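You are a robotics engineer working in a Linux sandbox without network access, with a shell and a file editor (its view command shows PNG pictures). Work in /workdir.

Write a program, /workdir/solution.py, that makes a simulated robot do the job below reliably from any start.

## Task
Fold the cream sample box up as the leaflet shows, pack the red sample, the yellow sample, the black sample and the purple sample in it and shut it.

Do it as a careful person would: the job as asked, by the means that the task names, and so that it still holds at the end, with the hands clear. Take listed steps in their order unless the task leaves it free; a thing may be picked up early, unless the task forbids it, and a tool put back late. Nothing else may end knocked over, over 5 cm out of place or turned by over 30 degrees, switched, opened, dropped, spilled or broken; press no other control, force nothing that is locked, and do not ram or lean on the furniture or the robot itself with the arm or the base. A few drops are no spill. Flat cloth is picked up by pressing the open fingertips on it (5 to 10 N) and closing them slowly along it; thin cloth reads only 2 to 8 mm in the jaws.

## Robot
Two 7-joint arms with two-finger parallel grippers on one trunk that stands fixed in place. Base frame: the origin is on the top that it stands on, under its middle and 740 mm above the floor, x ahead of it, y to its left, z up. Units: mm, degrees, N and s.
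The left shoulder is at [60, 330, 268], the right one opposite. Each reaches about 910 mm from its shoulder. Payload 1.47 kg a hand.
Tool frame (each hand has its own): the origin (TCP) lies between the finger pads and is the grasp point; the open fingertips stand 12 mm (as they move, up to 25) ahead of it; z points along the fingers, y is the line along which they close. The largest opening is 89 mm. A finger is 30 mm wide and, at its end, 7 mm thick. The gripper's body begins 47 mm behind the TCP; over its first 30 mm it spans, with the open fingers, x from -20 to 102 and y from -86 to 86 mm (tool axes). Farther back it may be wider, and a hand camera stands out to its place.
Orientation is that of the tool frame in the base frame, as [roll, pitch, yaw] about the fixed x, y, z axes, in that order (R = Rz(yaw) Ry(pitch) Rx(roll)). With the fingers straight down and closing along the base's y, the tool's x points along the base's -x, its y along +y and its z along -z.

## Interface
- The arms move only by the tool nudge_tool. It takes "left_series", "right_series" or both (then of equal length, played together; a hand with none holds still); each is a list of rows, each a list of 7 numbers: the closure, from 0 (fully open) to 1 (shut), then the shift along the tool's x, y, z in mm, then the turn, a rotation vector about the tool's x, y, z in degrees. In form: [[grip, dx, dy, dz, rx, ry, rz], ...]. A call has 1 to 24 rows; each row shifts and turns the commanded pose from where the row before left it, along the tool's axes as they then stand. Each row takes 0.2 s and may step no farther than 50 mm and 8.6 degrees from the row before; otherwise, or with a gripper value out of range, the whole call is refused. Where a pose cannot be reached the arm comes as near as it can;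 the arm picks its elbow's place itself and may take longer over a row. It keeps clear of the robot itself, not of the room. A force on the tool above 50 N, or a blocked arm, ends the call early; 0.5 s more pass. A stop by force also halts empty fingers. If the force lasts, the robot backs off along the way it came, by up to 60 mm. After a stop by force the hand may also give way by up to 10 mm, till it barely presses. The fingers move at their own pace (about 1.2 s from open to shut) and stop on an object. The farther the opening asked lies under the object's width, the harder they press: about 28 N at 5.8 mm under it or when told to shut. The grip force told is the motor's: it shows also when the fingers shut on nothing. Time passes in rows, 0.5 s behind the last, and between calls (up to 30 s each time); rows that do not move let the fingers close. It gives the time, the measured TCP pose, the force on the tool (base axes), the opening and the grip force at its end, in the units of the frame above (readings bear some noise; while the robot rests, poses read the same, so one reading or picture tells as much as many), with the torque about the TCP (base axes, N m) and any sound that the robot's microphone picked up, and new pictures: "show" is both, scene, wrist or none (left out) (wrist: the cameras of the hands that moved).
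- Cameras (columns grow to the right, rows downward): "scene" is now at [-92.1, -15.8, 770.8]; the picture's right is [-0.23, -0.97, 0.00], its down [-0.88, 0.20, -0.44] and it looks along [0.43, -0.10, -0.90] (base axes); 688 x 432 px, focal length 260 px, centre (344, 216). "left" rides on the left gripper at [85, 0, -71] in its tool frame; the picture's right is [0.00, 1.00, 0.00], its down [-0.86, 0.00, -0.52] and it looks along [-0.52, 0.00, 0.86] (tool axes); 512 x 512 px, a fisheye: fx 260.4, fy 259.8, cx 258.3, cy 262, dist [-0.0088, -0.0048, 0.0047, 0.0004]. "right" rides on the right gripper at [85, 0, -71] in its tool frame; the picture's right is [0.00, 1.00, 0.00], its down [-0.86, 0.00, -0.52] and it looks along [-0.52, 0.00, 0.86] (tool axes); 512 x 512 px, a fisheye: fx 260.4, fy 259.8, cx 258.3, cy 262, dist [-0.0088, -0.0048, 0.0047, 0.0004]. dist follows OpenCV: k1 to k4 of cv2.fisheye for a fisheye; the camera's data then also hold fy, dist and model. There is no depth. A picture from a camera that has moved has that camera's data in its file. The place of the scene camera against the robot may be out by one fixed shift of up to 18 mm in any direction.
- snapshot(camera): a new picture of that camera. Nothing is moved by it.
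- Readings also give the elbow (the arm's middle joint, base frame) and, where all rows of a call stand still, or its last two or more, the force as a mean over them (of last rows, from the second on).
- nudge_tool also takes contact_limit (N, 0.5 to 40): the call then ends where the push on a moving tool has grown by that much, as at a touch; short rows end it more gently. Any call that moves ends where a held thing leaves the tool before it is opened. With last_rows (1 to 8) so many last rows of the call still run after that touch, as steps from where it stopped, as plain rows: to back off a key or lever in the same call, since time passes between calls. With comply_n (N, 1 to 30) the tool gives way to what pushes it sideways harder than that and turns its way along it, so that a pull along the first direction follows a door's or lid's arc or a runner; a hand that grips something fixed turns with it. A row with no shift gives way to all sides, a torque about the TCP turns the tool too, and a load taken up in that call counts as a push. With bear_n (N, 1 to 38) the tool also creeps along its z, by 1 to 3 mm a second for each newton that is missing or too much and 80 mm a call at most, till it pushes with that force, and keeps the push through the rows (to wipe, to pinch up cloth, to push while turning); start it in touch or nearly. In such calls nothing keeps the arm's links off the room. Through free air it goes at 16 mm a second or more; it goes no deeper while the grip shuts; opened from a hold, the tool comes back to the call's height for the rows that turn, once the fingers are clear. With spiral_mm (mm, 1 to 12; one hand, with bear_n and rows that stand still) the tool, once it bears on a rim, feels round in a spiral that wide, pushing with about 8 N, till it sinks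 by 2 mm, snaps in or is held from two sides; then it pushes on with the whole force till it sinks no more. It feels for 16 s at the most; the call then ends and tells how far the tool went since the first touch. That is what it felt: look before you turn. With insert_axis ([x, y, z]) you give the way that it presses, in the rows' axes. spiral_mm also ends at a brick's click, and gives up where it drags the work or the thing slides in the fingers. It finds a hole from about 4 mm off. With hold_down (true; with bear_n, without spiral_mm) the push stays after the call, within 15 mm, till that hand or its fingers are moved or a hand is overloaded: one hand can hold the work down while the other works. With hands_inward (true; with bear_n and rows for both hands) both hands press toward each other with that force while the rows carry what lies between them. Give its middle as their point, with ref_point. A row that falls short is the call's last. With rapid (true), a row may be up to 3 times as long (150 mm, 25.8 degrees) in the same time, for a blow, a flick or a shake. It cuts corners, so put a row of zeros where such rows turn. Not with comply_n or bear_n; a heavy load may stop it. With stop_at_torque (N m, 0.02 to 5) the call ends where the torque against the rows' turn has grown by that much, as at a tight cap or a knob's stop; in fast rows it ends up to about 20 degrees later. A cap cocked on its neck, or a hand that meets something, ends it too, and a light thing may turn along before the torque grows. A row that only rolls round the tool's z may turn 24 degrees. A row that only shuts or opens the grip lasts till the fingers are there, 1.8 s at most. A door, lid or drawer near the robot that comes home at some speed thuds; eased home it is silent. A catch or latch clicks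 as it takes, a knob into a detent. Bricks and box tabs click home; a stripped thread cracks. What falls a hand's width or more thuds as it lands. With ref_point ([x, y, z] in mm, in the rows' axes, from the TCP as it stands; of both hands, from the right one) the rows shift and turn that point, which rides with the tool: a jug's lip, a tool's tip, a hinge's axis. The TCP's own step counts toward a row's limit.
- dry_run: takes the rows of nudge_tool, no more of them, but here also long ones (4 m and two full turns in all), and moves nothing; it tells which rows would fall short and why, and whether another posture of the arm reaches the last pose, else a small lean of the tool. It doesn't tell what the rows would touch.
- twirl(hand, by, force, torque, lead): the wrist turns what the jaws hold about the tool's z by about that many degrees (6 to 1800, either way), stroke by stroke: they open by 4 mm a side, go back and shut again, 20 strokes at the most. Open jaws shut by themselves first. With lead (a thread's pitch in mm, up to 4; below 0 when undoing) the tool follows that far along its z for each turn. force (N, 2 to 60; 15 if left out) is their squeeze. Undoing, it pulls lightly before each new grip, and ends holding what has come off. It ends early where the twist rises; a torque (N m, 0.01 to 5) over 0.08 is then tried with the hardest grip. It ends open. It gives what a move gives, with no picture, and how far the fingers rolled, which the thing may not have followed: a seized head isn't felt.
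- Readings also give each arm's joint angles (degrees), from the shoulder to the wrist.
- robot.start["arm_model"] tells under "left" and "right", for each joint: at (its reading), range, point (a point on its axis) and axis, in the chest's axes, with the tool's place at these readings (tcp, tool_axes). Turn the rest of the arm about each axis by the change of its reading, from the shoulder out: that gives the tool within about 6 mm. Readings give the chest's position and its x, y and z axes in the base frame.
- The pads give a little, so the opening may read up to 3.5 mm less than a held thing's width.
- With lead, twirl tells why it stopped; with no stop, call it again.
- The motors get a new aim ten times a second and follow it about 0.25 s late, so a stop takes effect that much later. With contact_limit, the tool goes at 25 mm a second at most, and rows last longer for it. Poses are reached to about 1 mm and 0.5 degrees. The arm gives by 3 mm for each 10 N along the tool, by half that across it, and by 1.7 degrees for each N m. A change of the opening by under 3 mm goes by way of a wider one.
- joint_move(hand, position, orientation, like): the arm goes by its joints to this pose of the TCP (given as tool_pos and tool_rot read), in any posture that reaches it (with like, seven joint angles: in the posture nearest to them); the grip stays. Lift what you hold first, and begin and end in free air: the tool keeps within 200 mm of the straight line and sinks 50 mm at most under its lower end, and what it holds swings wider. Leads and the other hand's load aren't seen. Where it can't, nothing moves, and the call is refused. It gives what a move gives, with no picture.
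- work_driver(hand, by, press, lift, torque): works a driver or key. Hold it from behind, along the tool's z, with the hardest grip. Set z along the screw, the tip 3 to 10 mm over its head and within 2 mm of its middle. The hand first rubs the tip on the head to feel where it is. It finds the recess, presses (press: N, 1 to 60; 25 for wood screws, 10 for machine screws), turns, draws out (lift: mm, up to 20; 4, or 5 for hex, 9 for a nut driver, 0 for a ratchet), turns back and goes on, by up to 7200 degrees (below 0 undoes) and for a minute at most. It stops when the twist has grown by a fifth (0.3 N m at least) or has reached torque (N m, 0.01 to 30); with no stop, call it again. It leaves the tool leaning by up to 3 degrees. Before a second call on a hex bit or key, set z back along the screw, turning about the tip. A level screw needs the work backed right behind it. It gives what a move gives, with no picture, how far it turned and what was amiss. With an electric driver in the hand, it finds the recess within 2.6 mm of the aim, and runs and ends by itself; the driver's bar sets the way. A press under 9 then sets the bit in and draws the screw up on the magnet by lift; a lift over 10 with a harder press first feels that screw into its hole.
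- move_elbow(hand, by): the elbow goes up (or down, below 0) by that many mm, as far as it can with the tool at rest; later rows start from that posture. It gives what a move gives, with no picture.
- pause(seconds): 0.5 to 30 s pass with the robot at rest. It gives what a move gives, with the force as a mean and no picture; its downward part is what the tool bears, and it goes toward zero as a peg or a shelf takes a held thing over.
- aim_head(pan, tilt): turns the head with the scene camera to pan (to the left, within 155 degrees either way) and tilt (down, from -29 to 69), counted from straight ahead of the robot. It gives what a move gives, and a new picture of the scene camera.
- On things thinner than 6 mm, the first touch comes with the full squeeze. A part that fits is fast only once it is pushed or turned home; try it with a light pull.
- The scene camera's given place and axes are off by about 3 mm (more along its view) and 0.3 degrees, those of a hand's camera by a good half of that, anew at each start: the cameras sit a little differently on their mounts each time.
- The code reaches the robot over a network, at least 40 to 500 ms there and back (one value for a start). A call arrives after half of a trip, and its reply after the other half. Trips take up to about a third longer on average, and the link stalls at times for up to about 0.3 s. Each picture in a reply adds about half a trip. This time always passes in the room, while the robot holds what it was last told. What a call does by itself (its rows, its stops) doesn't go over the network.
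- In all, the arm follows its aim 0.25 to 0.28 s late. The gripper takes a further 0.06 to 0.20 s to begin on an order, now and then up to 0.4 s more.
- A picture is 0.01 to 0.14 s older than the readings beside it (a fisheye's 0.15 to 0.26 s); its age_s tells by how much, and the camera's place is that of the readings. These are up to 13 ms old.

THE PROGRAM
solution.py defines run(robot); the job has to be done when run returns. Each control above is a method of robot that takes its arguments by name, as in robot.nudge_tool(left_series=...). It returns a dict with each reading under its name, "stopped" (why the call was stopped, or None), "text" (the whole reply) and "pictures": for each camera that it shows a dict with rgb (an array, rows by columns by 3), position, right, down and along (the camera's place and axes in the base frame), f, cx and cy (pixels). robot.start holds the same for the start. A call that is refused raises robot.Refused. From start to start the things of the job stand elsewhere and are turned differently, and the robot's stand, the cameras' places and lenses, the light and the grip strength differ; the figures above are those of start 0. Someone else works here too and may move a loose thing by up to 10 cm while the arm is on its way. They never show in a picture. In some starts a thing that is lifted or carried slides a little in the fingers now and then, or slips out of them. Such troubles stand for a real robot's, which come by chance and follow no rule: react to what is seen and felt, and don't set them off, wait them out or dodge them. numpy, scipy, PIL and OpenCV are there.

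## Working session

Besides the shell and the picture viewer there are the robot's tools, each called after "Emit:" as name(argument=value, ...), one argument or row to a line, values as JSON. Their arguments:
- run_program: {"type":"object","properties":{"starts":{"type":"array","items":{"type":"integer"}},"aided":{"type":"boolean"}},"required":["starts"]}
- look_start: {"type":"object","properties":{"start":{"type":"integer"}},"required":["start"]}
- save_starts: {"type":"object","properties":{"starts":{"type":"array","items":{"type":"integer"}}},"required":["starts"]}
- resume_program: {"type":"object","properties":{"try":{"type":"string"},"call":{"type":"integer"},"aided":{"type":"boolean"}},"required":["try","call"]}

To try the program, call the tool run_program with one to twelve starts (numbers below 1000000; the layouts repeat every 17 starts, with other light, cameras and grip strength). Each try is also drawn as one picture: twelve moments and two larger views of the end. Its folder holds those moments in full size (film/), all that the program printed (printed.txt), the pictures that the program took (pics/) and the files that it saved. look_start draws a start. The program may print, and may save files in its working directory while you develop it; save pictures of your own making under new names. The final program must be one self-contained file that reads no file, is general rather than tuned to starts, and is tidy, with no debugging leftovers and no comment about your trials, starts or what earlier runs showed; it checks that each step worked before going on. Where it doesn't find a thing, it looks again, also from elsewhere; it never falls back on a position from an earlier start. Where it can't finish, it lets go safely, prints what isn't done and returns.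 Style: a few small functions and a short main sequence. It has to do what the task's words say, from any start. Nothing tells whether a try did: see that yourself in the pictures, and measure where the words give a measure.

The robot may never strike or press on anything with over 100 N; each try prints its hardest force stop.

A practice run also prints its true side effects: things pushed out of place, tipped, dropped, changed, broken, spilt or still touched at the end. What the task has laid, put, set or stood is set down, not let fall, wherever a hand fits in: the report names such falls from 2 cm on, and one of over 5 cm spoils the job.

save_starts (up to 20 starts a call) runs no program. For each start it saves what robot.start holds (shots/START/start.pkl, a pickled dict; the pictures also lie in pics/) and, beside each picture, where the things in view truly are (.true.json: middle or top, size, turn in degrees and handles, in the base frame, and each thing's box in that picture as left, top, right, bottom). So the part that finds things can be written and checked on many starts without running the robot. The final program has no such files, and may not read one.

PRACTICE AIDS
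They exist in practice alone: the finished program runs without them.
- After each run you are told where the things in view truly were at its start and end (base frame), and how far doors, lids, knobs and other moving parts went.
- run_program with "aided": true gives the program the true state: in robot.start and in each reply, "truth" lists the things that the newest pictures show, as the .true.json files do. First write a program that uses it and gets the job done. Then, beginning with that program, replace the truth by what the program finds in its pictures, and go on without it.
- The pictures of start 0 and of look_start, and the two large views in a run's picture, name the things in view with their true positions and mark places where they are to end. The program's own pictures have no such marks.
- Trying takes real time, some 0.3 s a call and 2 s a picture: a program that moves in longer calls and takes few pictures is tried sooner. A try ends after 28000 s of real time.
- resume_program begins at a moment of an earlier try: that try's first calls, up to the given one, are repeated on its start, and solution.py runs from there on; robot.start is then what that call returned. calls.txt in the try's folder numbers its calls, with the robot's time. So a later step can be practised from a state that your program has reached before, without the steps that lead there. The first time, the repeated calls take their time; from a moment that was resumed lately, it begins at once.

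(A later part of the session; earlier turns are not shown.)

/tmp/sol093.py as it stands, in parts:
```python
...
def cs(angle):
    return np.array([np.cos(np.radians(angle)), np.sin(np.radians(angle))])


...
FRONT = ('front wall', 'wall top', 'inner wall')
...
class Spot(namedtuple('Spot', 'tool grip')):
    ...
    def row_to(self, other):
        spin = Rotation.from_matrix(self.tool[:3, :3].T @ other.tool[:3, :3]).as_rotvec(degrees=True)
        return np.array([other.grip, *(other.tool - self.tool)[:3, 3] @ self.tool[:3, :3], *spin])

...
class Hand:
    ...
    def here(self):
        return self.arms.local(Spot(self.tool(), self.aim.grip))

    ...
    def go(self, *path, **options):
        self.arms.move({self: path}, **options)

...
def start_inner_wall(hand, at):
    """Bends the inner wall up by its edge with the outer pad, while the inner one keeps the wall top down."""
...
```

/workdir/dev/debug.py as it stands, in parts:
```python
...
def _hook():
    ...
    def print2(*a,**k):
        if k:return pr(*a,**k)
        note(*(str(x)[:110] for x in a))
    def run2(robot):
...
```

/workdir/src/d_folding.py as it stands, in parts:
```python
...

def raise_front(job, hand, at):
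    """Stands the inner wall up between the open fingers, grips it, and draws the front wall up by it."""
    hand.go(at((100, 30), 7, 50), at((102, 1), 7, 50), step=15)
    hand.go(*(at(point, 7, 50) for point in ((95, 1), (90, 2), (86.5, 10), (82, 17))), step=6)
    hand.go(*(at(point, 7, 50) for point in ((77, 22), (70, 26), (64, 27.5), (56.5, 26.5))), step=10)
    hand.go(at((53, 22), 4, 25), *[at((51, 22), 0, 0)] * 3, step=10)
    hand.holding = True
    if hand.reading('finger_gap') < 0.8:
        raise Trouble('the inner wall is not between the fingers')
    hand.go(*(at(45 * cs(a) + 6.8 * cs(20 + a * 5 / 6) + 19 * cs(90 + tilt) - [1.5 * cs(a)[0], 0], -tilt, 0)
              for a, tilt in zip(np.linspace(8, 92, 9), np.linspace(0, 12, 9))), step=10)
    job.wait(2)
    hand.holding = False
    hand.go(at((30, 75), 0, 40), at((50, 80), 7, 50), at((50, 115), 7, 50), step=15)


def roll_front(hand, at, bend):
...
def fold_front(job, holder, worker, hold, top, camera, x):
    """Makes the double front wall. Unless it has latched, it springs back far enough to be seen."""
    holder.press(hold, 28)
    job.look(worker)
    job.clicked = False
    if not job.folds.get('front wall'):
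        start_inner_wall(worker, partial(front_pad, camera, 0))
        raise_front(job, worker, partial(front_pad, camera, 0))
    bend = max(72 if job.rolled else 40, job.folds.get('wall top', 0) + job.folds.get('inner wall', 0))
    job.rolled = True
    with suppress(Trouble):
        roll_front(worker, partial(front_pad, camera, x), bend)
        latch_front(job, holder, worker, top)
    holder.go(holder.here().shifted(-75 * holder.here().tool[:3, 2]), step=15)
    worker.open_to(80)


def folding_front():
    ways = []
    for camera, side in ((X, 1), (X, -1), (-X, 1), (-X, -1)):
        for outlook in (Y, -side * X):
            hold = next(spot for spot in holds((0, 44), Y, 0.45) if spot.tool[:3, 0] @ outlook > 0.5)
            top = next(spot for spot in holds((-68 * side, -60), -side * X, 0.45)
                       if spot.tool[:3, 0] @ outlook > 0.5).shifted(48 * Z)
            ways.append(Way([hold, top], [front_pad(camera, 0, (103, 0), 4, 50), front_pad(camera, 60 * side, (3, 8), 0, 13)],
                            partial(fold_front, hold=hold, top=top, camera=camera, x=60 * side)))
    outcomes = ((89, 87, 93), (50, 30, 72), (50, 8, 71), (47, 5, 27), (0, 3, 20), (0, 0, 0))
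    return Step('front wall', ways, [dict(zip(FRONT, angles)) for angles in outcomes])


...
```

View /workdir/runs/093_start110/film.png

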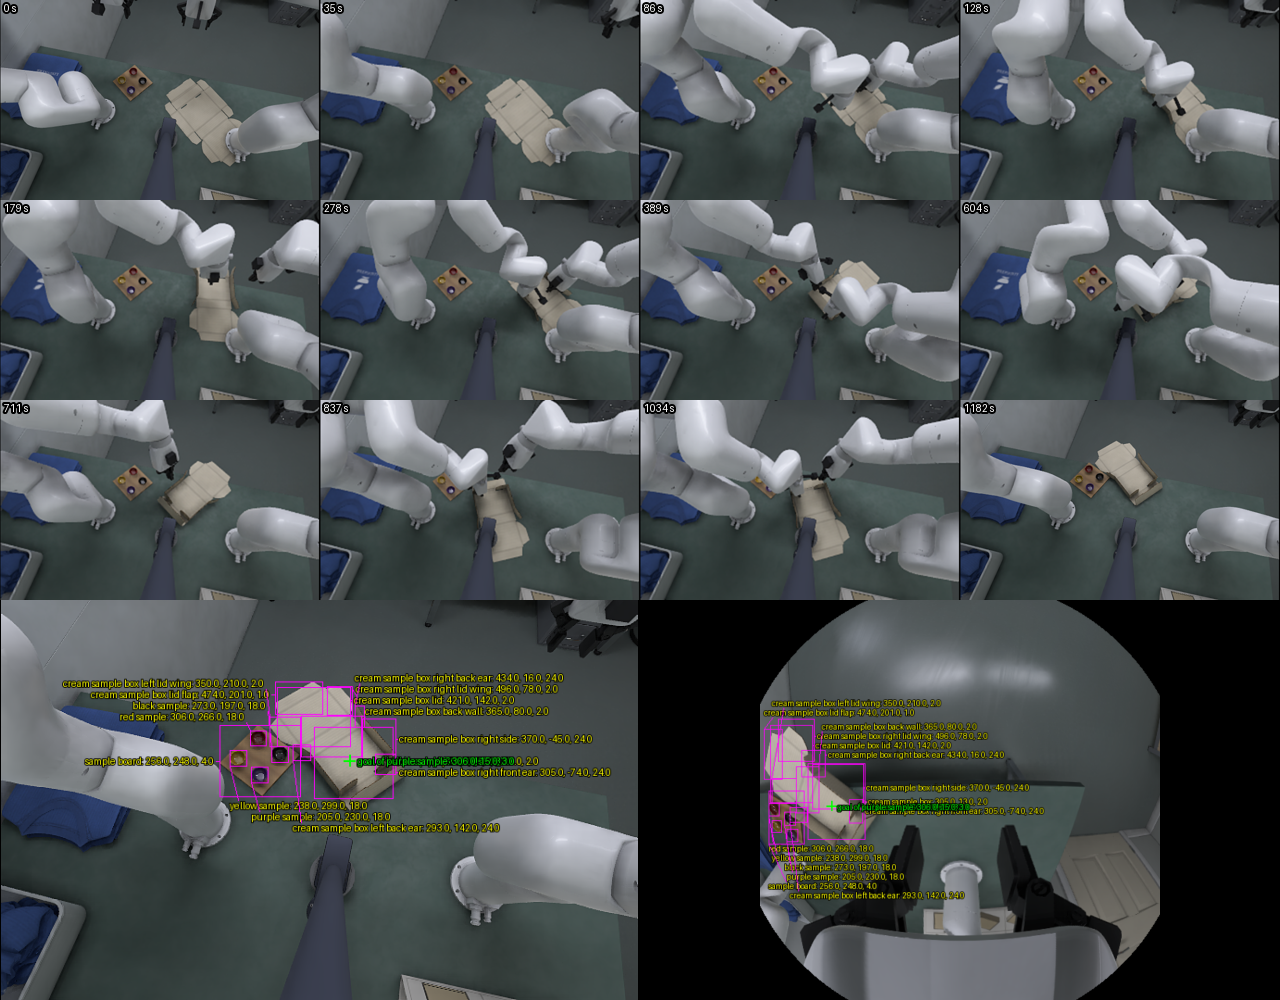

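```bash
cd /workdir; python3 - <<'EOF'
import re
L=[l.split() for l in open('runs/093_start110/calls.txt')]
ab={'joint_move':'J','snapshot':'S','nudge_tool':'n','pause':'P'}
k=0;out=[]
for l in L:
    if l[3]=='snapshot':k+=1
    if 150<int(l[0])<420: out.append(f"{l[0]}{ab.get(l[3],l[3])}{'' if l[3]!='snapshot' else '('+str(k)+')'}@{float(l[1]):.0f}")
print(' '.join(out))
EOF
ls runs/093_start110/pics | grep png | tr '\n' ' '
```

```text
151S(35)@257 152J@259 153n@260 154J@262 155S(36)@262 156S(37)@262 157n@264 158n@266 159n@267 160n@268 161S(38)@268 162n@270 163n@274 164P@278 165n@281 166n@283 167n@285 168n@286 169S(39)@286 170S(40)@287 171J@291 172J@292 173n@294 174S(41)@294 175n@295 176n@297 177n@298 178n@302 179n@304 180n@305 181S(42)@305 182J@309 183n@310 184J@314 185n@317 186J@320 187J@322 188J@325 189n@326 190J@329 191S(43)@329 192S(44)@329 193n@332 194n@334 195n@335 196n@336 197n@337 198n@338 199n@339 200S(45)@339 201n@341 202n@343 203n@344 204n@345 205n@346 206n@349 207n@351 208n@352 209n@354 210n@355 211n@357 212n@358 213n@360 214n@362 215P@365 216n@367 217n@369 218n@372 219n@376 220n@378 221n@384 222n@386 223n@388 224n@390 225n@390 226n@391 227n@394 228n@395 229n@396 230n@397 231n@398 232n@399 233n@404 234n@410 235n@411 236n@417 237n@418 238n@420 239n@421 240n@422 241n@423 242n@424 243n@425 244n@431 245n@436 246n@438 247n@443 248n@444 249n@446 250n@447 251n@448 252n@449 253n@450 254n@451 255n@457 256n@462 257n@463 258n@465 259n@466 260n@468 261S(46)@468 262S(47)@468 263n@470 264J@476 265n@478 266J@481 267S(48)@481 268S(49)@481 269n@483 270n@485 271n@486 272n@487 273n@488 274n@490 275n@490 276S(50)@490 277n@493 278n@496 279n@498 280n@501 281n@502 282n@505 283n@506 284n@507 285n@509 286n@510 287n@511 288n@512 289n@513 290n@514 291n@515 292n@516 293n@517 294n@523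 295n@526 296n@526 297n@527 298n@529 299n@530 300n@531 301n@532 302n@533 303n@534 304n@535 305n@536 306n@542 307n@543 308n@544 309n@544 310n@546 311n@547 312n@548 313n@549 314n@550 315n@552 316n@552 317n@553 318n@559 319n@560 320n@562 321n@564 322n@565 323S(51)@566 324S(52)@566 325J@573 326J@574 327n@576 328S(53)@576 329n@578 330n@579 331n@580 332n@581 333n@583 334n@584 335S(54)@585 336J@589 337n@591 338J@597 339n@599 340S(55)@599 341S(56)@599 342n@601 343n@603 344n@604 345n@605 346n@606 347n@607 348S(57)@607 349n@610 350n@612 351n@614 352n@616 353n@618 354n@622 355n@628 356n@631 357n@632 358n@633 359n@634 360n@635 361n@637 362n@638 363n@639 364n@640 365n@641 366n@642 367n@643 368n@649 369n@654 370n@656 371n@662 372n@663 373n@665 374n@666 375n@667 376n@668 377n@669 378n@670 379n@671 380n@677 381n@682 382n@684 383n@689 384n@690 385n@692 386n@694 387n@695 388n@696 389n@697 390n@698 391n@700 392n@701 393n@703 394S(58)@703 395S(59)@704 396n@705 397J@712 398J@714 399n@716 400S(60)@716 401n@718 402n@719 403n@721 404n@726 405n@727 406n@729 407S(61)@729 408J@734 409n@735 410J@738 411n@740 412S(62)@740 413S(63)@741 414n@743 415n@747 416n@748 417n@749 418n@750 419n@751
000_left.png 000_right.png 000_scene.png 004_scene.png 006_left.png 009_left.png 011_left.png 014_left.png 017_right.png 020_right.png 022_right.png 025_right.png 030_left.png 043_left.png 048_right.png 049_left.png 057_left.png 077_right.png 078_left.png 083_left.png 092_left.png 097_left.png 098_right.png 107_right.png 122_left.png 123_right.png 127_left.png 128_right.png 136_right.png 145_left.png 146_right.png 149_left.png 150_right.png 159_right.png 169_left.png 170_right.png 174_left.png 182_left.png 186_right.png 187_left.png 193_left.png 202_right.png 203_left.png 208_left.png 215_left.png 228_left.png 229_right.png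 237_right.png 304_left.png 305_right.png 310_left.png 311_right.png 320_right.png 369_left.png 370_right.png 375_left.png 382_left.png 387_left.png 388_right.png 396_right.png 444_left.png 445_right.png 451_left.png 458_left.png 463_right.png 464_left.png 476_left.png 529_right.png 530_left.png 534_left.png 541_left.png 545_right.png 546_left.png 558_left.png 618_right.png 619_left.png 623_left.png 630_left.png 635_left.png 636_right.png 641_right.png 658_left.png 659_right.png 663_left.png 671_left.png 677_left.png 678_right.png 685_right.png 696_left.png 697_right.png 
```

```bash
cd /workdir; python3 - <<'EOF'
from PIL import Image, ImageDraw
n='169_left 170_right 174_left 186_right 187_left 202_right 203_left 228_left 229_right 237_right 304_left 305_right 369_left 370_right 444_left 445_right'.split()
W=Image.new('RGB',(1600,1400))
for i,x in enumerate(n):
    im=Image.open(f'runs/093_start110/pics/{x}.png').crop((56,10,456,360));ImageDraw.Draw(im).text((5,5),x,fill='yellow');W.paste(im,(i%4*400,i//4*350))
W.save('/tmp/m.png')
EOF
cat runs/093_start110/pics/237_right.json | head -c 600
```

```text
{"position": [171.2, 71.4, 206.6], "right": [0.7556, -0.6514, 0.0685], "down": [-0.5865, -0.6263, 0.5136], "along": [-0.2916, -0.4283, -0.8552], "f": 260.4, "cx": 258.3, "cy": 262.0, "fy": 259.8, "dist": [-0.0088, -0.0048, 0.0047, 0.0004], "model": "fisheye", "age_s": 0.216}
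```

View /tmp/m.png

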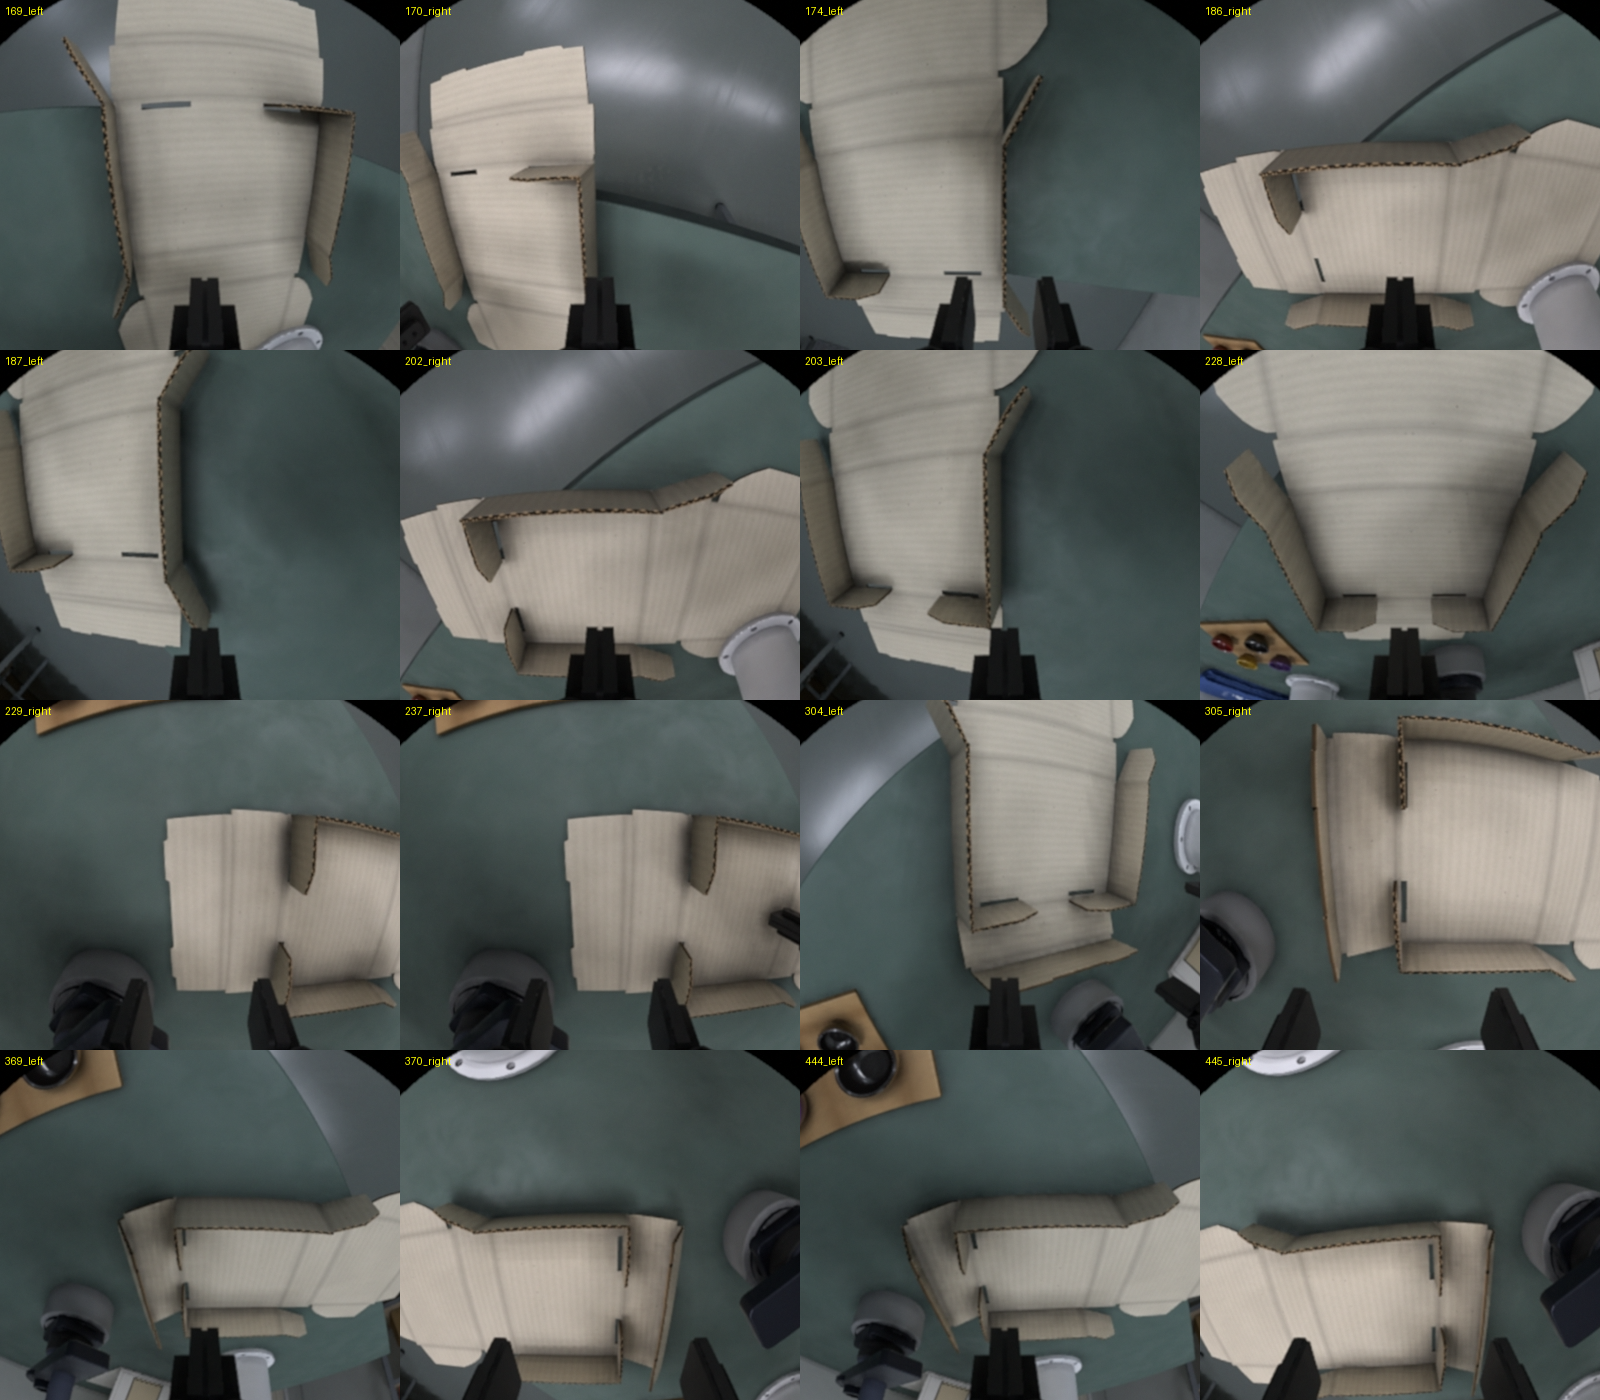

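```bash
cd /workdir; cat > /tmp/e2.py <<'EOF'
import sys;sys.path.insert(0,'dev');from ed import *
cut(D,"def raise_front(","    hand.go(at((53, 22), 4, 25)",'''def stand_inner_wall(hand, at):
    """Gets the outer pad under the inner wall and stands that up between the open fingers."""
    hand.go(at((100, 30), 7, 50), at((102, 1), 7, 50), step=15)
    hand.go(*(at(point, 7, 50) for point in ((95, 1), (90, 2), (86.5, 10), (82, 17))), step=6)
    hand.go(*(at(point, 7, 50) for point in ((77, 22), (70, 26), (64, 27.5), (56.5, 26.5))), step=10)


def raise_front(job, hand, at):
    """Grips the standing inner wall and draws the front wall up by it."""
''')
sub(D,"""    if not job.folds.get('front wall'):
        start_inner_wall(worker, partial(front_pad, camera, 0))
        raise_front(job, worker, partial(front_pad, camera, 0))
    bend = max(72 if job.rolled else 40, job.folds.get('wall top', 0) + job.folds.get('inner wall', 0))
    job.rolled = True
""","""    wall, top_bend, inner_bend = (job.folds.get(name, 0) for name in FRONT)
    bend, at = max(72 if job.rolled else 40, top_bend + inner_bend), partial(front_pad, camera, 0)
    if wall < 30:
        if inner_bend < 45:
            start_inner_wall(worker, at)
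            stand_inner_wall(worker, at)
        else:
            worker.go(at((90, 75), 3, 80), at((90, 27), 3, 80), at((56.5, 26.5), 7, 50), step=10)
        raise_front(job, worker, at)
        bend = 40 if inner_bend < 45 else 55
    job.rolled = True
""","(47, 5, 27), (0, 3, 20), (0, 0, 0))","(47, 5, 27), (20, 10, 80), (8, 8, 85), (5, 5, 55), (0, 3, 20), (0, 0, 0))")
EOF
python3 /tmp/e2.py; grep -n "^FRONT" src/*.py; cat dev/t1_full.py; cat > dev/t1.py <<'EOF'
KEEP=False
def STOP(job):
    if any('other arm' in b or 'outside' in b or 'hand on' in b for b in BRIEF): return True
    if any('row 3' in b for b in BRIEF) and 'front wall' in job.done: return True
    return sum('not stayed' in b for b in BRIEF)>=3
_n=note
def note(*a):
    _n(*a)
EOF
sed -i 's/note(\*(str(x)\[:110\] for x in a))/note(*(str(x)[:170] for x in a))/' dev/debug.py; dev/mk
```

```text
src/a_geometry.py:124:FRONT = ('front wall', 'wall top', 'inner wall')
STOP=lambda job:job.robot.time>1450 or sum('Setback' in b for b in BRIEF)>=7
73954 solution.py
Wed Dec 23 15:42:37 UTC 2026
```

Emit:
run_program(
  starts=[110,113,107],
  aided=true,
)

```text
start 110: the program ran to its end; ended at 472 s after 271 calls; force stops 2, the hardest at 56 N; side effects: none; picture: runs/094_start110/film.png
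truly, at the start (base frame, mm): cream sample box middle [171.0, -131.0, 2.0], turned 140.0 degrees; red sample middle [297.0, 239.0, 18.0], turned 145.0 degrees; cream sample box inside top [170.0, -133.0, 3.0], turned 140.0 degrees; yellow sample middle [235.0, 282.0, 18.0], turned 145.0 degrees; black sample middle [254.0, 177.0, 18.0], turned 145.0 degrees; purple sample middle [191.0, 220.0, 18.0], turned 145.0 degrees; cream sample box left front ear middle [314.0, -132.0, 2.0], turned to -0.0 degrees (shut 90.0, open 0.0); cream sample box inner wall middle [262.0, -24.0, 2.0], turned to 0.0 degrees (shut 90.0, open 0.0); cream sample box wall top middle [245.0, -43.0, 2.0], turned to -0.0 degrees (shut 90.0, open 0.0); cream sample box front wall middle [229.0, -63.0, 2.0], turned to -0.0 degrees (shut 90.0, open 0.0); sample board middle [244.0, 230.0, 4.0], turned 145.0 degrees; cream sample box left side middle [254.0, -202.0, 2.0], turned to 0.0 degrees (shut 90.0, open 0.0); cream sample box right front ear middle [147.0, 9.0, 2.0], turned to -0.0 degrees (shut 90.0, open 0.0); cream sample box left back ear middle [197.0, -269.0, 2.0], turned to 0.0 degrees (shut 90.0, open 0.0); cream sample box right side middle [88.0, -61.0, 2.0], turned to 0.0 degrees (shut 90.0, open 0.0)
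truly, at the end (base frame, mm): cream sample box middle [262.0, -58.0, 2.0], turned -151.0 degrees; red sample middle [297.0, 239.0, 18.0], turned 145.0 degrees; cream sample box inside top [263.0, -59.0, 3.0], turned -151.0 degrees; yellow sample middle [235.0, 282.0, 18.0], turned 145.0 degrees; black sample middle [254.0, 177.0, 18.0], turned 145.0 degrees; purple sample middle [191.0, 220.0, 18.0], turned 145.0 degrees; cream sample box inner wall middle [210.0, 36.0, 48.0], turned to 67.4 degrees (shut 90.0, open 0.0); cream sample box left front ear middle [282.0, 26.0, 25.0], turned to 88.8 degrees (shut 90.0, open 0.0); cream sample box left side middle [338.0, -16.0, 24.0], turned to 88.7 degrees (shut 90.0, open 0.0); cream sample box wall top middle [209.0, 38.0, 25.0], turned to 6.0 degrees (shut 90.0, open 0.0); cream sample box back wall middle [305.0, -136.0, 2.0], turned to -0.0 degrees (shut 90.0, open 0.0); cream sample box front wall middle [220.0, 18.0, 12.0], turned to 28.1 degrees (shut 90.0, open 0.0); cream sample box right back ear middle [218.0, -180.0, 24.0], turned to -25.0 degrees (shut 90.0, open 0.0); cream sample box left back ear middle [389.0, -87.0, 24.0], turned to -22.9 degrees (shut 90.0, open 0.0); cream sample box right side middle [186.0, -100.0, 24.0], turned to 89.2 degrees (shut 90.0, open 0.0); cream sample box right front ear middle [180.0, -30.0, 24.0], turned to 89.2 degrees (shut 90.0, open 0.0)
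truly, parts that move: cream sample box left front ear turns from 90 (shut) to 0 (open) degrees: -0 at the start, -50.7 to 153.8 on the way, 88.8 at the end; cream sample box inner wall turns from 90 (shut) to 0 (open) degrees: 0 at the start, 0 to 114.9 on the way, 67.4 at the end; cream sample box wall top turns from 90 (shut) to 0 (open) degrees: -0 at the start, -0 to 17.1 on the way, 6 at the end; cream sample box front wall turns from 90 (shut) to 0 (open) degrees: -0 at the start, -0.2 to 66.2 on the way, 28.1 at the end; cream sample box left side turns from 90 (shut) to 0 (open) degrees: 0 at the start, 0 to 152.4 on the way, 88.7 at the end; cream sample box right front ear turns from 90 (shut) to 0 (open) degrees: -0 at the start, -53.5 to 154.2 on the way, 89.2 at the end; cream sample box left back ear turns from 90 (shut) to 0 (open) degrees: 0 at the start, -50.6 to 0.2 on the way, -22.9 at the end; cream sample box right side turns from 90 (shut) to 0 (open) degrees: 0 at the start, -0.1 to 153.1 on the way, 89.2 at the end
t=471.0 real=752 Lbe=-23 Lfe=89 Ls=89 Rbe=-25 Rfe=89 Rs=89 fw=28 iw=67 wt=6

start 113: the program ran to its end; ended at 373 s after 216 calls; force stops 1, the hardest at 50 N; side effects: none; picture: runs/094_start113/film.png
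truly, at the start (base frame, mm): cream sample box middle [167.0, -56.0, 2.0], turned 100.0 degrees; red sample middle [168.0, 281.0, 18.0], turned -90.0 degrees; cream sample box inside top [166.0, -56.0, 3.0], turned 100.0 degrees; yellow sample middle [167.0, 205.0, 18.0], turned -90.0 degrees; black sample middle [244.0, 280.0, 18.0], turned -90.0 degrees; purple sample middle [243.0, 204.0, 18.0], turned -90.0 degrees; cream sample box inner wall middle [306.0, -31.0, 2.0], turned to 0.0 degrees (shut 90.0, open 0.0); folded blue work t-shirt middle [162.0, 614.0, 29.0], turned 91.0 degrees; cream sample box wall top middle [280.0, -35.0, 2.0], turned to -0.0 degrees (shut 90.0, open 0.0); cream sample box front wall middle [255.0, -40.0, 2.0], turned to -0.0 degrees (shut 90.0, open 0.0); folded blue work t-shirt middle [144.0, 609.0, 9.0], turned 89.0 degrees; cream sample box right front ear middle [238.0, 68.0, 2.0], turned to -0.0 degrees (shut 90.0, open 0.0); cream sample box left front ear middle [277.0, -147.0, 2.0], turned to -0.0 degrees (shut 90.0, open 0.0); sample board middle [206.0, 243.0, 4.0], turned -90.0 degrees
truly, at the end (base frame, mm): cream sample box middle [298.0, -20.0, 2.0], turned -107.0 degrees; red sample middle [168.0, 281.0, 18.0], turned -90.0 degrees; cream sample box inside top [300.0, -20.0, 3.0], turned -107.0 degrees; yellow sample middle [167.0, 205.0, 18.0], turned -90.0 degrees; black sample middle [244.0, 280.0, 18.0], turned -90.0 degrees; purple sample middle [243.0, 204.0, 18.0], turned -90.0 degrees; cream sample box wall top middle [237.0, -1.0, 47.0], turned to 82.3 degrees (shut 90.0, open 0.0); cream sample box inner wall middle [241.0, -2.0, 25.0], turned to 96.7 degrees (shut 90.0, open 0.0); cream sample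 box front wall middle [234.0, 0.0, 24.0], turned to 89.4 degrees (shut 90.0, open 0.0); cream sample box right side middle [272.0, -102.0, 24.0], turned to 89.0 degrees (shut 90.0, open 0.0); cream sample box left side middle [324.0, 63.0, 24.0], turned to 89.2 degrees (shut 90.0, open 0.0); cream sample box left back ear middle [409.0, 48.0, 24.0], turned to -25.4 degrees (shut 90.0, open 0.0); cream sample box right back ear middle [352.0, -138.0, 24.0], turned to -22.5 degrees (shut 90.0, open 0.0); sample board middle [206.0, 243.0, 4.0], turned -90.0 degrees; cream sample box back wall middle [383.0, -46.0, 2.0], turned to -0.0 degrees (shut 90.0, open 0.0); cream sample box left lid wing middle [495.0, 22.0, 1.0], turned to 0.1 degrees (shut 90.0, open 0.0)
truly, parts that move: cream sample box inner wall turns from 90 (shut) to 0 (open) degrees: 0 at the start, 0 to 133.6 on the way, 96.7 at the end; cream sample box wall top turns from 90 (shut) to 0 (open) degrees: -0 at the start, -0 to 83.9 on the way, 82.3 at the end; cream sample box front wall turns from 90 (shut) to 0 (open) degrees: -0 at the start, -0.2 to 90.7 on the way, 89.4 at the end; cream sample box right front ear turns from 90 (shut) to 0 (open) degrees: -0 at the start, -48.7 to 154.9 on the way, 89.6 at the end; cream sample box left front ear turns from 90 (shut) to 0 (open) degrees: -0 at the start, -53.7 to 155.9 on the way, 89.6 at the end; cream sample box left side turns from 90 (shut) to 0 (open) degrees: 0 at the start, 0 to 153.2 on the way, 89.2 at the end; cream sample box right side turns from 90 (shut) to 0 (open) degrees: 0 at the start, 0 to 151.8 on the way, 89 at the end; cream sample box back wall turns from 90 (shut) to 0 (open) degrees: -0 at the start, -0.7 to 1.3 on the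 way, -0 at the end
t=372.2 real=564 Lbe=-25 Lfe=90 Ls=89 Rbe=-22 Rfe=90 Rs=89 fw=89 iw=97 wt=82

start 107: the program ran to its end; ended at 836 s after 498 calls; force stops 0; side effects: none; picture: runs/094_start107/film.png
truly, at the start (base frame, mm): cream sample box middle [167.0, 125.0, 2.0], turned -76.0 degrees; red sample middle [239.0, -159.0, 18.0], turned 165.0 degrees; cream sample box inside top [168.0, 125.0, 3.0], turned -76.0 degrees; yellow sample middle [166.0, -140.0, 18.0], turned 165.0 degrees; black sample middle [220.0, -233.0, 18.0], turned 165.0 degrees; purple sample middle [146.0, -213.0, 18.0], turned 165.0 degrees; blue work t-shirt middle [592.0, -533.0, 48.0], its own corners (two of the hem, then the upper outer ends) [[498.0, -541.0, 8.0], [602.0, -513.0, 6.0], [512.0, -662.0, 16.0], [523.0, -473.0, 5.0]], the middle of its top edge [703.0, -565.0, 8.0], 12% lying open; cream sample box right lid wing middle [361.0, 71.0, 2.0], turned to 0.0 degrees (shut 90.0, open 0.0); folded blue work t-shirt middle [189.0, -564.0, 29.0], turned -89.0 degrees; folded blue work t-shirt middle [206.0, -559.0, 9.0], turned -91.0 degrees; white laundry tub middle [600.0, -555.0, 45.0], turned -90.0 degrees; cream sample box right back ear middle [279.0, 40.0, 2.0], turned to 0.0 degrees (shut 90.0, open 0.0); cream sample box lid flap middle [412.0, 186.0, 2.0], turned to 0.0 degrees (shut 90.0, open 0.0); cream sample box lid middle [335.0, 167.0, 2.0], turned to -0.0 degrees (shut 90.0, open 0.0); cream sample box back wall middle [253.0, 146.0, 2.0], turned to -0.0 degrees (shut 90.0, open 0.0); cream sample box right side middle [193.0, 19.0, 2.0], turned to 0.0 degrees (shut 90.0, open 0.0)
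truly, at the end (base frame, mm): cream sample box inside top [383.0, 20.0, 3.0], turned -101.0 degrees; sample box leaflet middle [502.0, 481.0, 133.0], turned -92.0 degrees; blue work t-shirt middle [592.0, -533.0, 48.0], its own corners (two of the hem, then the upper outer ends) [[498.0, -541.0, 8.0], [602.0, -513.0, 6.0], [512.0, -662.0, 16.0], [523.0, -473.0, 5.0]], the middle of its top edge [703.0, -565.0, 8.0], 12% lying open; cream sample box left side middle [398.0, 105.0, 24.0], turned to 91.5 degrees (shut 90.0, open 0.0); white laundry tub middle [600.0, -555.0, 45.0], turned -90.0 degrees; cream sample box right side middle [366.0, -64.0, 24.0], turned to 89.9 degrees (shut 90.0, open 0.0); cream sample box lid middle [389.0, 19.0, 43.0], turned to 95.6 degrees (shut 90.0, open 0.0); cream sample box wall top middle [319.0, 32.0, 47.0], turned to 80.4 degrees (shut 90.0, open 0.0); sample board middle [194.0, -194.0, 4.0], turned 165.0 degrees; cream sample box back wall middle [448.0, 8.0, 24.0], turned to 87.4 degrees (shut 90.0, open 0.0); cream sample box inner wall middle [323.0, 32.0, 26.0], turned to 98.5 degrees (shut 90.0, open 0.0); cream sample box lid flap middle [328.0, 31.0, 22.0], turned to 84.0 degrees (shut 90.0, open 0.0); cream sample box front wall middle [316.0, 33.0, 24.0], turned to 89.4 degrees (shut 90.0, open 0.0)
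truly, parts that move: cream sample box right lid wing turns from 90 (shut) to 0 (open) degrees: 0 at the start, 0 to 160.2 on the way, 89.2 at the end; cream sample box right back ear turns from 90 (shut) to 0 (open) degrees: 0 at the start, -48.7 to 160.1 on the way, 89.8 at the end; cream sample box lid flap turns from 90 (shut) to 0 (open) degrees: 0 at the start, 0 to 103.5 on the way, 84 at the end; cream sample box lid turns from 90 (shut) to 0 (open) degrees: -0 at the start, -4 to 95.6 on the way, 95.6 at the end; cream sample box back wall turns from 90 (shut) to 0 (open) degrees: -0 at the start, -0.8 to 90.6 on the way, 87.4 at the end; cream sample box right side turns from 90 (shut) to 0 (open) degrees: 0 at the start, 0 to 151.8 on the way, 89.9 at the end; cream sample box left lid wing turns from 90 (shut) to 0 (open) degrees: 0 at the start, 0 to 155.1 on the way, 90.8 at the end; cream sample box left back ear turns from 90 (shut) to 0 (open) degrees: 0 at the start, -53.1 to 157.3 on the way, 89.8 at the end
t=836.1 real=1313 Lbe=90 Lfe=90 Ls=92 Lw=91 Rbe=90 Rs=90 Rw=89
```

```bash
cd /workdir; uptime; dev/br 094_start110 094_start113; awk '/BEGIN front wall/{f=1} f' runs/094_start110/log.txt | grep -v "^    l tip" | cut -c1-150 | sed 's/ q\[.*//' | sed -n 1,95p
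```

```text
 16:20:04 up 22:49,  0 users,  load average: 0.03, 0.03, 0.02
== 094_start110
survey [171. -131. 140.] err [-0.1 -0.2 -0.2];slide l [216 -86 140] [-5 -9 1];#21 r18 Ls=88/88;slide r [286 -171 141] [0 -1 0];#57 l15 Rs=88/89;#96 l32 Rfe=90/89;#116 r13 Lfe=90/89;slide l [238 -52 231] [1 -1 0];#135 r-11 FW 47,5,27|26,6,67;!the front wall has not stayed folded;slide l [254 -40 211] [0 0 0];#221 l-5 FW 47,5,27|26,6,67;!the front wall has not stayed folded;#252 l-10 FW 47,5,27|28,6,67;!the front wall has not stayed folded;t=471.0 real=752 Lbe=-23 Lfe=89 Ls=89 Rbe=-25 Rfe=89 Rs=89 fw=28 iw=67 wt=6;
== 094_start113
survey [166. -56. 100.] err [0.5 0.5 0.1];slide l [331 -26 100] [-49 -10 2];#21 r38 Ls=88/89;slide l [283 -35 92] [0 0 0];#60 l23 Rs=88/88;#98 r59 ;!row 3 (left hand): F 50 N;#117 l24 Rfe=90/89;#136 r3 Lfe=90/92;slide l [296 -18 253] [1 0 0];#155 r21 FW 89,87,93|89,82,97;t=372.2 real=564 Lbe=-25 Lfe=90 Ls=89 Rbe=-22 Rfe=90 Rs=89 fw=89 iw=97 wt=82;
===== BEGIN front wall r-11  [239.4 -52.8 230.5]
#147 joint_move {'hand': 'left', 'position': [281.0, -87.0, 135.0], 'like': [58.0, -10.0, 0.0, 140.0, 0.0, 55.0, 19.0], 'orientation': [180.0, 24.0, -
      T [ 239.2  -53.  -129.3] Lbe=-23 Lfe=88 Ls=89 Rbe=-25 Rfe=89 Rs=89
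#148 nudge_tool {'l': 1} t=251.5 
      T [ 239.2  -53.  -129.3] Lbe=-23 Lfe=88 Ls=89 Rbe=-25 Rfe=89 Rs=89
#149 joint_move {'hand': 'right', 'position': [127.0, 40.0, 135.0], 'like': [27.0, -10.0, 55.0, 140.0, 0.0, 55.0, 32.0], 'orientation': [176.0, 0.0, 5
    r tip[   0.2 -144.3  110.7] e[ -73.4 -491.  -189.4] F[-0.4 -0.2  0.3] g0.0/18.8
      T [ 239.2  -53.  -129.3] Lbe=-23 Lfe=88 Ls=89 Rbe=-25 Rfe=89 Rs=89
#150 nudge_tool {'r': 1} t=256.8 
    r tip[  -0.1 -144.2  110.7] e[-0.1  0.2  0. ] F[ 0.2 -0.5  0.1] g48.6/0.2
      T [ 239.2  -53.  -129.3] Lbe=-23 Lfe=88 Ls=89 Rbe=-25 Rfe=89 Rs=89
#151 snapshot {'camera': 'left'} t=256.8 
#152 snapshot {'camera': 'right'} t=256.8 
   LOOK ['l', 'r'] moved 1.1 err [ 0.4 -0.7  0.1] | Lbe=-20 Lfe=90 Ls=88 Rbe=-20 Rfe=90 Rs=88
#153 nudge_tool {'l': 4} t=259.0 
      T [ 239.1  -53.  -129.3] Lbe=-23 Lfe=88 Ls=89 Rbe=-25 Rfe=89 Rs=89
#154 nudge_tool {'l': 5} t=260.9 
      T [ 239.1  -53.  -129.3] Lbe=-23 Lfe=88 Ls=89 Rbe=-25 Rfe=89 Rs=89
#155 nudge_tool {'l': 2} t=262.0 
      T [ 239.1  -53.  -129.3] Lbe=-23 Lfe=88 Ls=89 Rbe=-25 Rfe=89 Rs=89
#156 nudge_tool {'l': 2} t=263.0 
      T [ 239.1  -53.  -129.3] Lbe=-23 Lfe=88 Ls=89 Rbe=-25 Rfe=89 Rs=89
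#157 nudge_tool {'l': 2} t=264.1 
      T [ 239.1  -53.  -129.3] Lbe=-23 Lfe=88 Ls=89 Rbe=-25 Rfe=89 Rs=89
#158 nudge_tool {'l': 3} t=265.3 
      T [ 239.1  -53.  -129.3] Lbe=-23 Lfe=88 Ls=89 Rbe=-25 Rfe=89 Rs=89
#159 snapshot {'camera': 'right'} t=265.3 
   LOOK ['r'] moved 0.7 err [0.7 0.1 0. ] | Lbe=-20 Lfe=90 Ls=88 Rbe=-20 Rfe=90 Rs=88
#160 nudge_tool {'r': 6} t=267.6 
    r tip[   0.3 -143.8   14.2] e[ 0.3  0.6 -0.1] F[-0.7 -0.7 -0.7] g48.6/0.1
      T [ 239.2  -53.  -129.3] Lbe=-23 Lfe=88 Ls=89 Rbe=-25 Rfe=89 Rs=89
#161 nudge_tool {'r': 3} t=268.8 
    r tip[   0.4 -144.7    0.5] e[ 0.4 -0.2  0.8] F[ 2.2 -0.9  4.4] g48.4/0.6
      T [ 239.   -53.  -129.2] Lbe=-23 Lfe=88 Ls=89 Rbe=-25 Rfe=89 Rs=89
#162 nudge_tool {'r': 6} t=270.7 
    r tip[  -0.8 -135.9    0.7] e[-1.  -3.2  1.6] F[-0.1 -6.2  2.1] g49.9/3.2
      T [ 239.   -53.  -129.2] Lbe=-23 Lfe=88 Ls=89 Rbe=-25 Rfe=89 Rs=89
#163 nudge_tool {'r': 1} t=271.6 
    r tip[  -0.9 -135.6    0.4] e[-1.1 -4.1  2. ] F[ 0.8 -6.6  5.1] g50.3/3.9
      T [ 239.   -53.  -129.2] Lbe=-23 Lfe=88 Ls=89 Rbe=-25 Rfe=89 Rs=89
#164 nudge_tool {'r': 1} t=272.4 
    r tip[  -0.9 -135.5    0.3] e[-1.3 -4.9  1.9] F[-0.6 -9.5  3.8] g50.7/4.8
      T [ 239.2  -53.  -129.3] Lbe=-23 Lfe=88 Ls=89 Rbe=-25 Rfe=89 Rs=89
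#165 nudge_tool {'r': 9} t=274.9 
    r tip[  -0.4 -134.7    5.7] e[-0.4 -6.5  0.6] F[  0.1 -10.9   1.3] g50.4/5.3
      T [ 239.6  -54.  -129.2] Lbe=-23 Lfe=88 Ls=89 Rbe=-25 Rfe=89 Rs=89 iw=5 wt=5
#166 nudge_tool {'r': 6} t=276.7 
    r tip[  -1.2 -128.6   22. ] e[-1.2 -7.4  1.5] F[  2.4 -12.7   2.8] g51.6/7.0
      T [ 240.2  -54.  -129.3] Lbe=-23 Lfe=88 Ls=89 Rbe=-25 Rfe=89 Rs=89 iw=14 wt=14
#167 nudge_tool {'r': 3} t=278.0 
    r tip[  -1.1 -114.5   38.8] e[-1.1 -7.8  2.9] F[  4.9 -11.4   9.3] g51.6/6.7
      T [ 240.2  -54.  -129.3] Lbe=-23 Lfe=88 Ls=89 Rbe=-25 Rfe=89 Rs=89 iw=40 wt=17
#168 nudge_tool {'r': 3} t=279.2 
    r tip[  -0.6 -141.4   32. ] e[-0.6  0.1 -0.5] F[ 0.3 -0.3  0.7] g48.9/0.0
      T [ 240.2  -54.  -129.3] Lbe=-23 Lfe=88 Ls=89 Rbe=-25 Rfe=89 Rs=89 iw=15 wt=4
#169 nudge_tool {'r': 3} t=280.5 
    r tip[   0.9 -144.     3.4] e[ 0.9 -0.5 -0.1] F[ 0.1 -0.   0. ] g48.9/0.1
      T [ 240.2  -54.  -129.3] Lbe=-23 Lfe=88 Ls=89 Rbe=-25 Rfe=89 Rs=89 iw=15 wt=4
#170 nudge_tool {'r': 7} t=282.5 
    r tip[  -0.  -125.4   20.2] e[-0.  -2.   0.7] F[ 1.3 -4.2  1.8] g49.5/2.4
      T [ 240.2  -54.  -129.3] Lbe=-23 Lfe=88 Ls=89 Rbe=-25 Rfe=89 Rs=89 fw=3 iw=26 wt=10
#171 nudge_tool {'r': 4} t=284.0 
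    r tip[ -0.1 -99.3  30. ] e[-0.1 -1.4  1. ] F[ 0.4 -2.2  2.2] g49.5/2.0
      T [ 240.2  -54.  -129.3] Lbe=-23 Lfe=88 Ls=89 Rbe=-25 Rfe=89 Rs=89 fw=6 iw=57 wt=16
#172 nudge_tool {'r': 4} t=285.4 
    r tip[  -0.2 -118.1   24.7] e[-0.2 -0.6  1.2] F[-2.  -2.5  2.7] g3.2/19.8
      T [ 240.2  -54.  -129.3] Lbe=-23 Lfe=88 Ls=89 Rbe=-25 Rfe=89 Rs=89 fw=2 iw=70 wt=17
#173 nudge_tool {'r': 12} t=287.7 
    r tip[  0.3 -84.1  68. ] e[  0.3 -23.9  -3.8] F[-1.  -2.5 -0.4] g2.4/20.0
    | right hand out of reach, approached as far as the arm can: row 8 (row 8: the arm would meet the other arm; short by 5.0 mm and 1.0 degrees)
      T [ 239.6  -54.  -129.2] Lbe=-23 Lfe=88 Ls=89 Rbe=-25 Rfe=89 Rs=89 fw=66 iw=27 wt=6
#174 pause {'seconds': 2} t=290.4 
    r tip[  0.1 -83.7  68.1] e[0.  0.2 0.1] F[ 0.9 -1.7 -1.8] g2.4/19.5
      T [ 239.6  -54.  -129.2] Lbe=-23 Lfe=88 Ls=89 Rbe=-25 Rfe=89 Rs=89 fw=66 iw=27 wt=6
#175 nudge_tool {'r': 7} t=292.4 
    r tip[ -0.3 -90.8 118. ] e[-0.3  0.6  0.5] F[-0.4 -0.7  0.2] g48.4/0.2
      T [ 239.6  -54.  -129.2] Lbe=-23 Ls=89 Rbe=-25 Rfe=89 Rs=89 fw=34 iw=34 wt=6
#176 nudge_tool {'r': 7} t=294.5 
    r tip[  60.7 -140.    66. ] e[0.7 0.4 0.4] F[ 0.7 -0.9  0.2] g48.4/0.0
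      T [ 239.6  -54.  -129.2] Lbe=-23 Ls=89 Rbe=-25 Rfe=89 Rs=89 fw=34 iw=34 wt=6
#177 nudge_tool {'r': 12} t=297.5 
    r tip[ 59.8 -64.8  70.9] e[-0.2 -0.6  1.4] F[-0.3 -1.7  2.7] g49.0/1.1
      T [ 239.6  -54.  -129.2] Lbe=-23 Ls=89 Rbe=-25 Rfe=89 Rs=89 fw=46 iw=57 wt=12
#178 nudge_tool {'r': 13} t=300.8 
    r tip[ 58.  -52.5  23.9] e[-2.   2.6  4.3] F[-2.2  2.8 10.1] g34.8/5.6
      T [ 239.6  -54.  -129.2] Lbe=-23 Lfe=90 Ls=91 Rbe=-25 Rfe=95 Rs=91 fw=63 iw=107 wt=15
#179 nudge_tool {'r': 12} t=303.9 
    r tip[ 58.5 -62.1  11.3] e[-1.5  1.   2.7] F[-1.5  0.4  3.5] g33.2/5.6
      T [ 239.4  -54.  -129.2] Lbe=-23 Lfe=87 Ls=90 Rbe=-25 Rfe=87 Rs=90 fw=48 iw=110 wt=14
#180 nudge_tool {'r': 1} t=309.5 
    r tip[ 58.4 -62.5  10.6] e[-1.4  0.6  2. ] F[-1.3 -1.7  4.2] g33.2/8.7
      T [ 239.4  -54.  -129.2] Lbe=-23 Lfe=87 Ls=90 Rbe=-25 Rfe=87 Rs=90 fw=48 iw=110 wt=14
#181 nudge_tool {'l': 8} t=311.8 
    r tip[ 58.7 -62.2  10.3] e[-1.   0.7  1.7] F[-0.5 -1.3  3.6] g33.2/9.4
      T [ 239.   -54.  -128.9] Lbe=-23 Lfe=87 Ls=90 Rbe=-25 Rfe=87 Rs=90 fw=48 iw=110 wt=13
```

```bash
cd /workdir; grep -n -B14 -A3 "other arm" runs/094_start113/log.txt | cut -c1-190 | head -40; echo; grep -B7 -A3 "^#.*row 3" runs/094_start110/log.txt | cut -c1-170 | head -24
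```

```text
(no output)
```

```bash
cd /workdir; cp /tmp/src093/*.py src/; cat > /tmp/e3.py <<'EOF'
import sys;sys.path.insert(0,'dev');from ed import *
sub(D,'''grips it, and draws the front wall up by it."""
''','''grips it, and draws the front wall up by it.

    Where the other arm is in the way, the hand ends leaning outward. Gives the bend that the inner wall keeps.
    """
    def raised(a, tilt):
        return at(45 * cs(a) + 6.8 * cs(20 + a * 5 / 6) + 19 * cs(90 + tilt) - [1.5 * cs(a)[0], 0], -tilt, 0)

''',"""    hand.go(*(at(45 * cs(a) + 6.8 * cs(20 + a * 5 / 6) + 19 * cs(90 + tilt) - [1.5 * cs(a)[0], 0], -tilt, 0)
              for a, tilt in zip(np.linspace(8, 92, 9), np.linspace(0, 12, 9))), step=10)
""","""    hand.go(*map(raised, np.linspace(8, 92, 9), np.linspace(0, 12, 9)), step=10)
    lean = 12
    while lean > -8 and np.linalg.norm(hand.here().row_to(raised(92, lean))[1:4]) > 11:
        lean -= 10
        hand.go(*(raised(a, lean) for a in (72, 82, 92)), step=6)
""","""at((50, 115), 7, 50), step=15)
""","""at((50, 115), 7, 50), step=15)
    return 28 + lean
""","""    if not job.folds.get('front wall'):
        start_inner_wall(worker, partial(front_pad, camera, 0))
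        raise_front(job, worker, partial(front_pad, camera, 0))
    bend = max(72 if job.rolled else 40, job.folds.get('wall top', 0) + job.folds.get('inner wall', 0))
""","""    bend = 40
    if not job.folds.get('front wall'):
        start_inner_wall(worker, partial(front_pad, camera, 0))
        bend = raise_front(job, worker, partial(front_pad, camera, 0))
    bend = max(72 if job.rolled else bend, job.folds.get('wall top', 0) + job.folds.get('inner wall', 0))
""")
EOF
python3 /tmp/e3.py; cat > dev/t1.py <<'EOF'
KEEP=False
STOP=lambda job:'front wall' in job.done or any('Setback' in b for b in BRIEF)
EOF
dev/mk runs/094_start110/state135.pkl
```

```text
116423 solution.py
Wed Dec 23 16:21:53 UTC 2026
```

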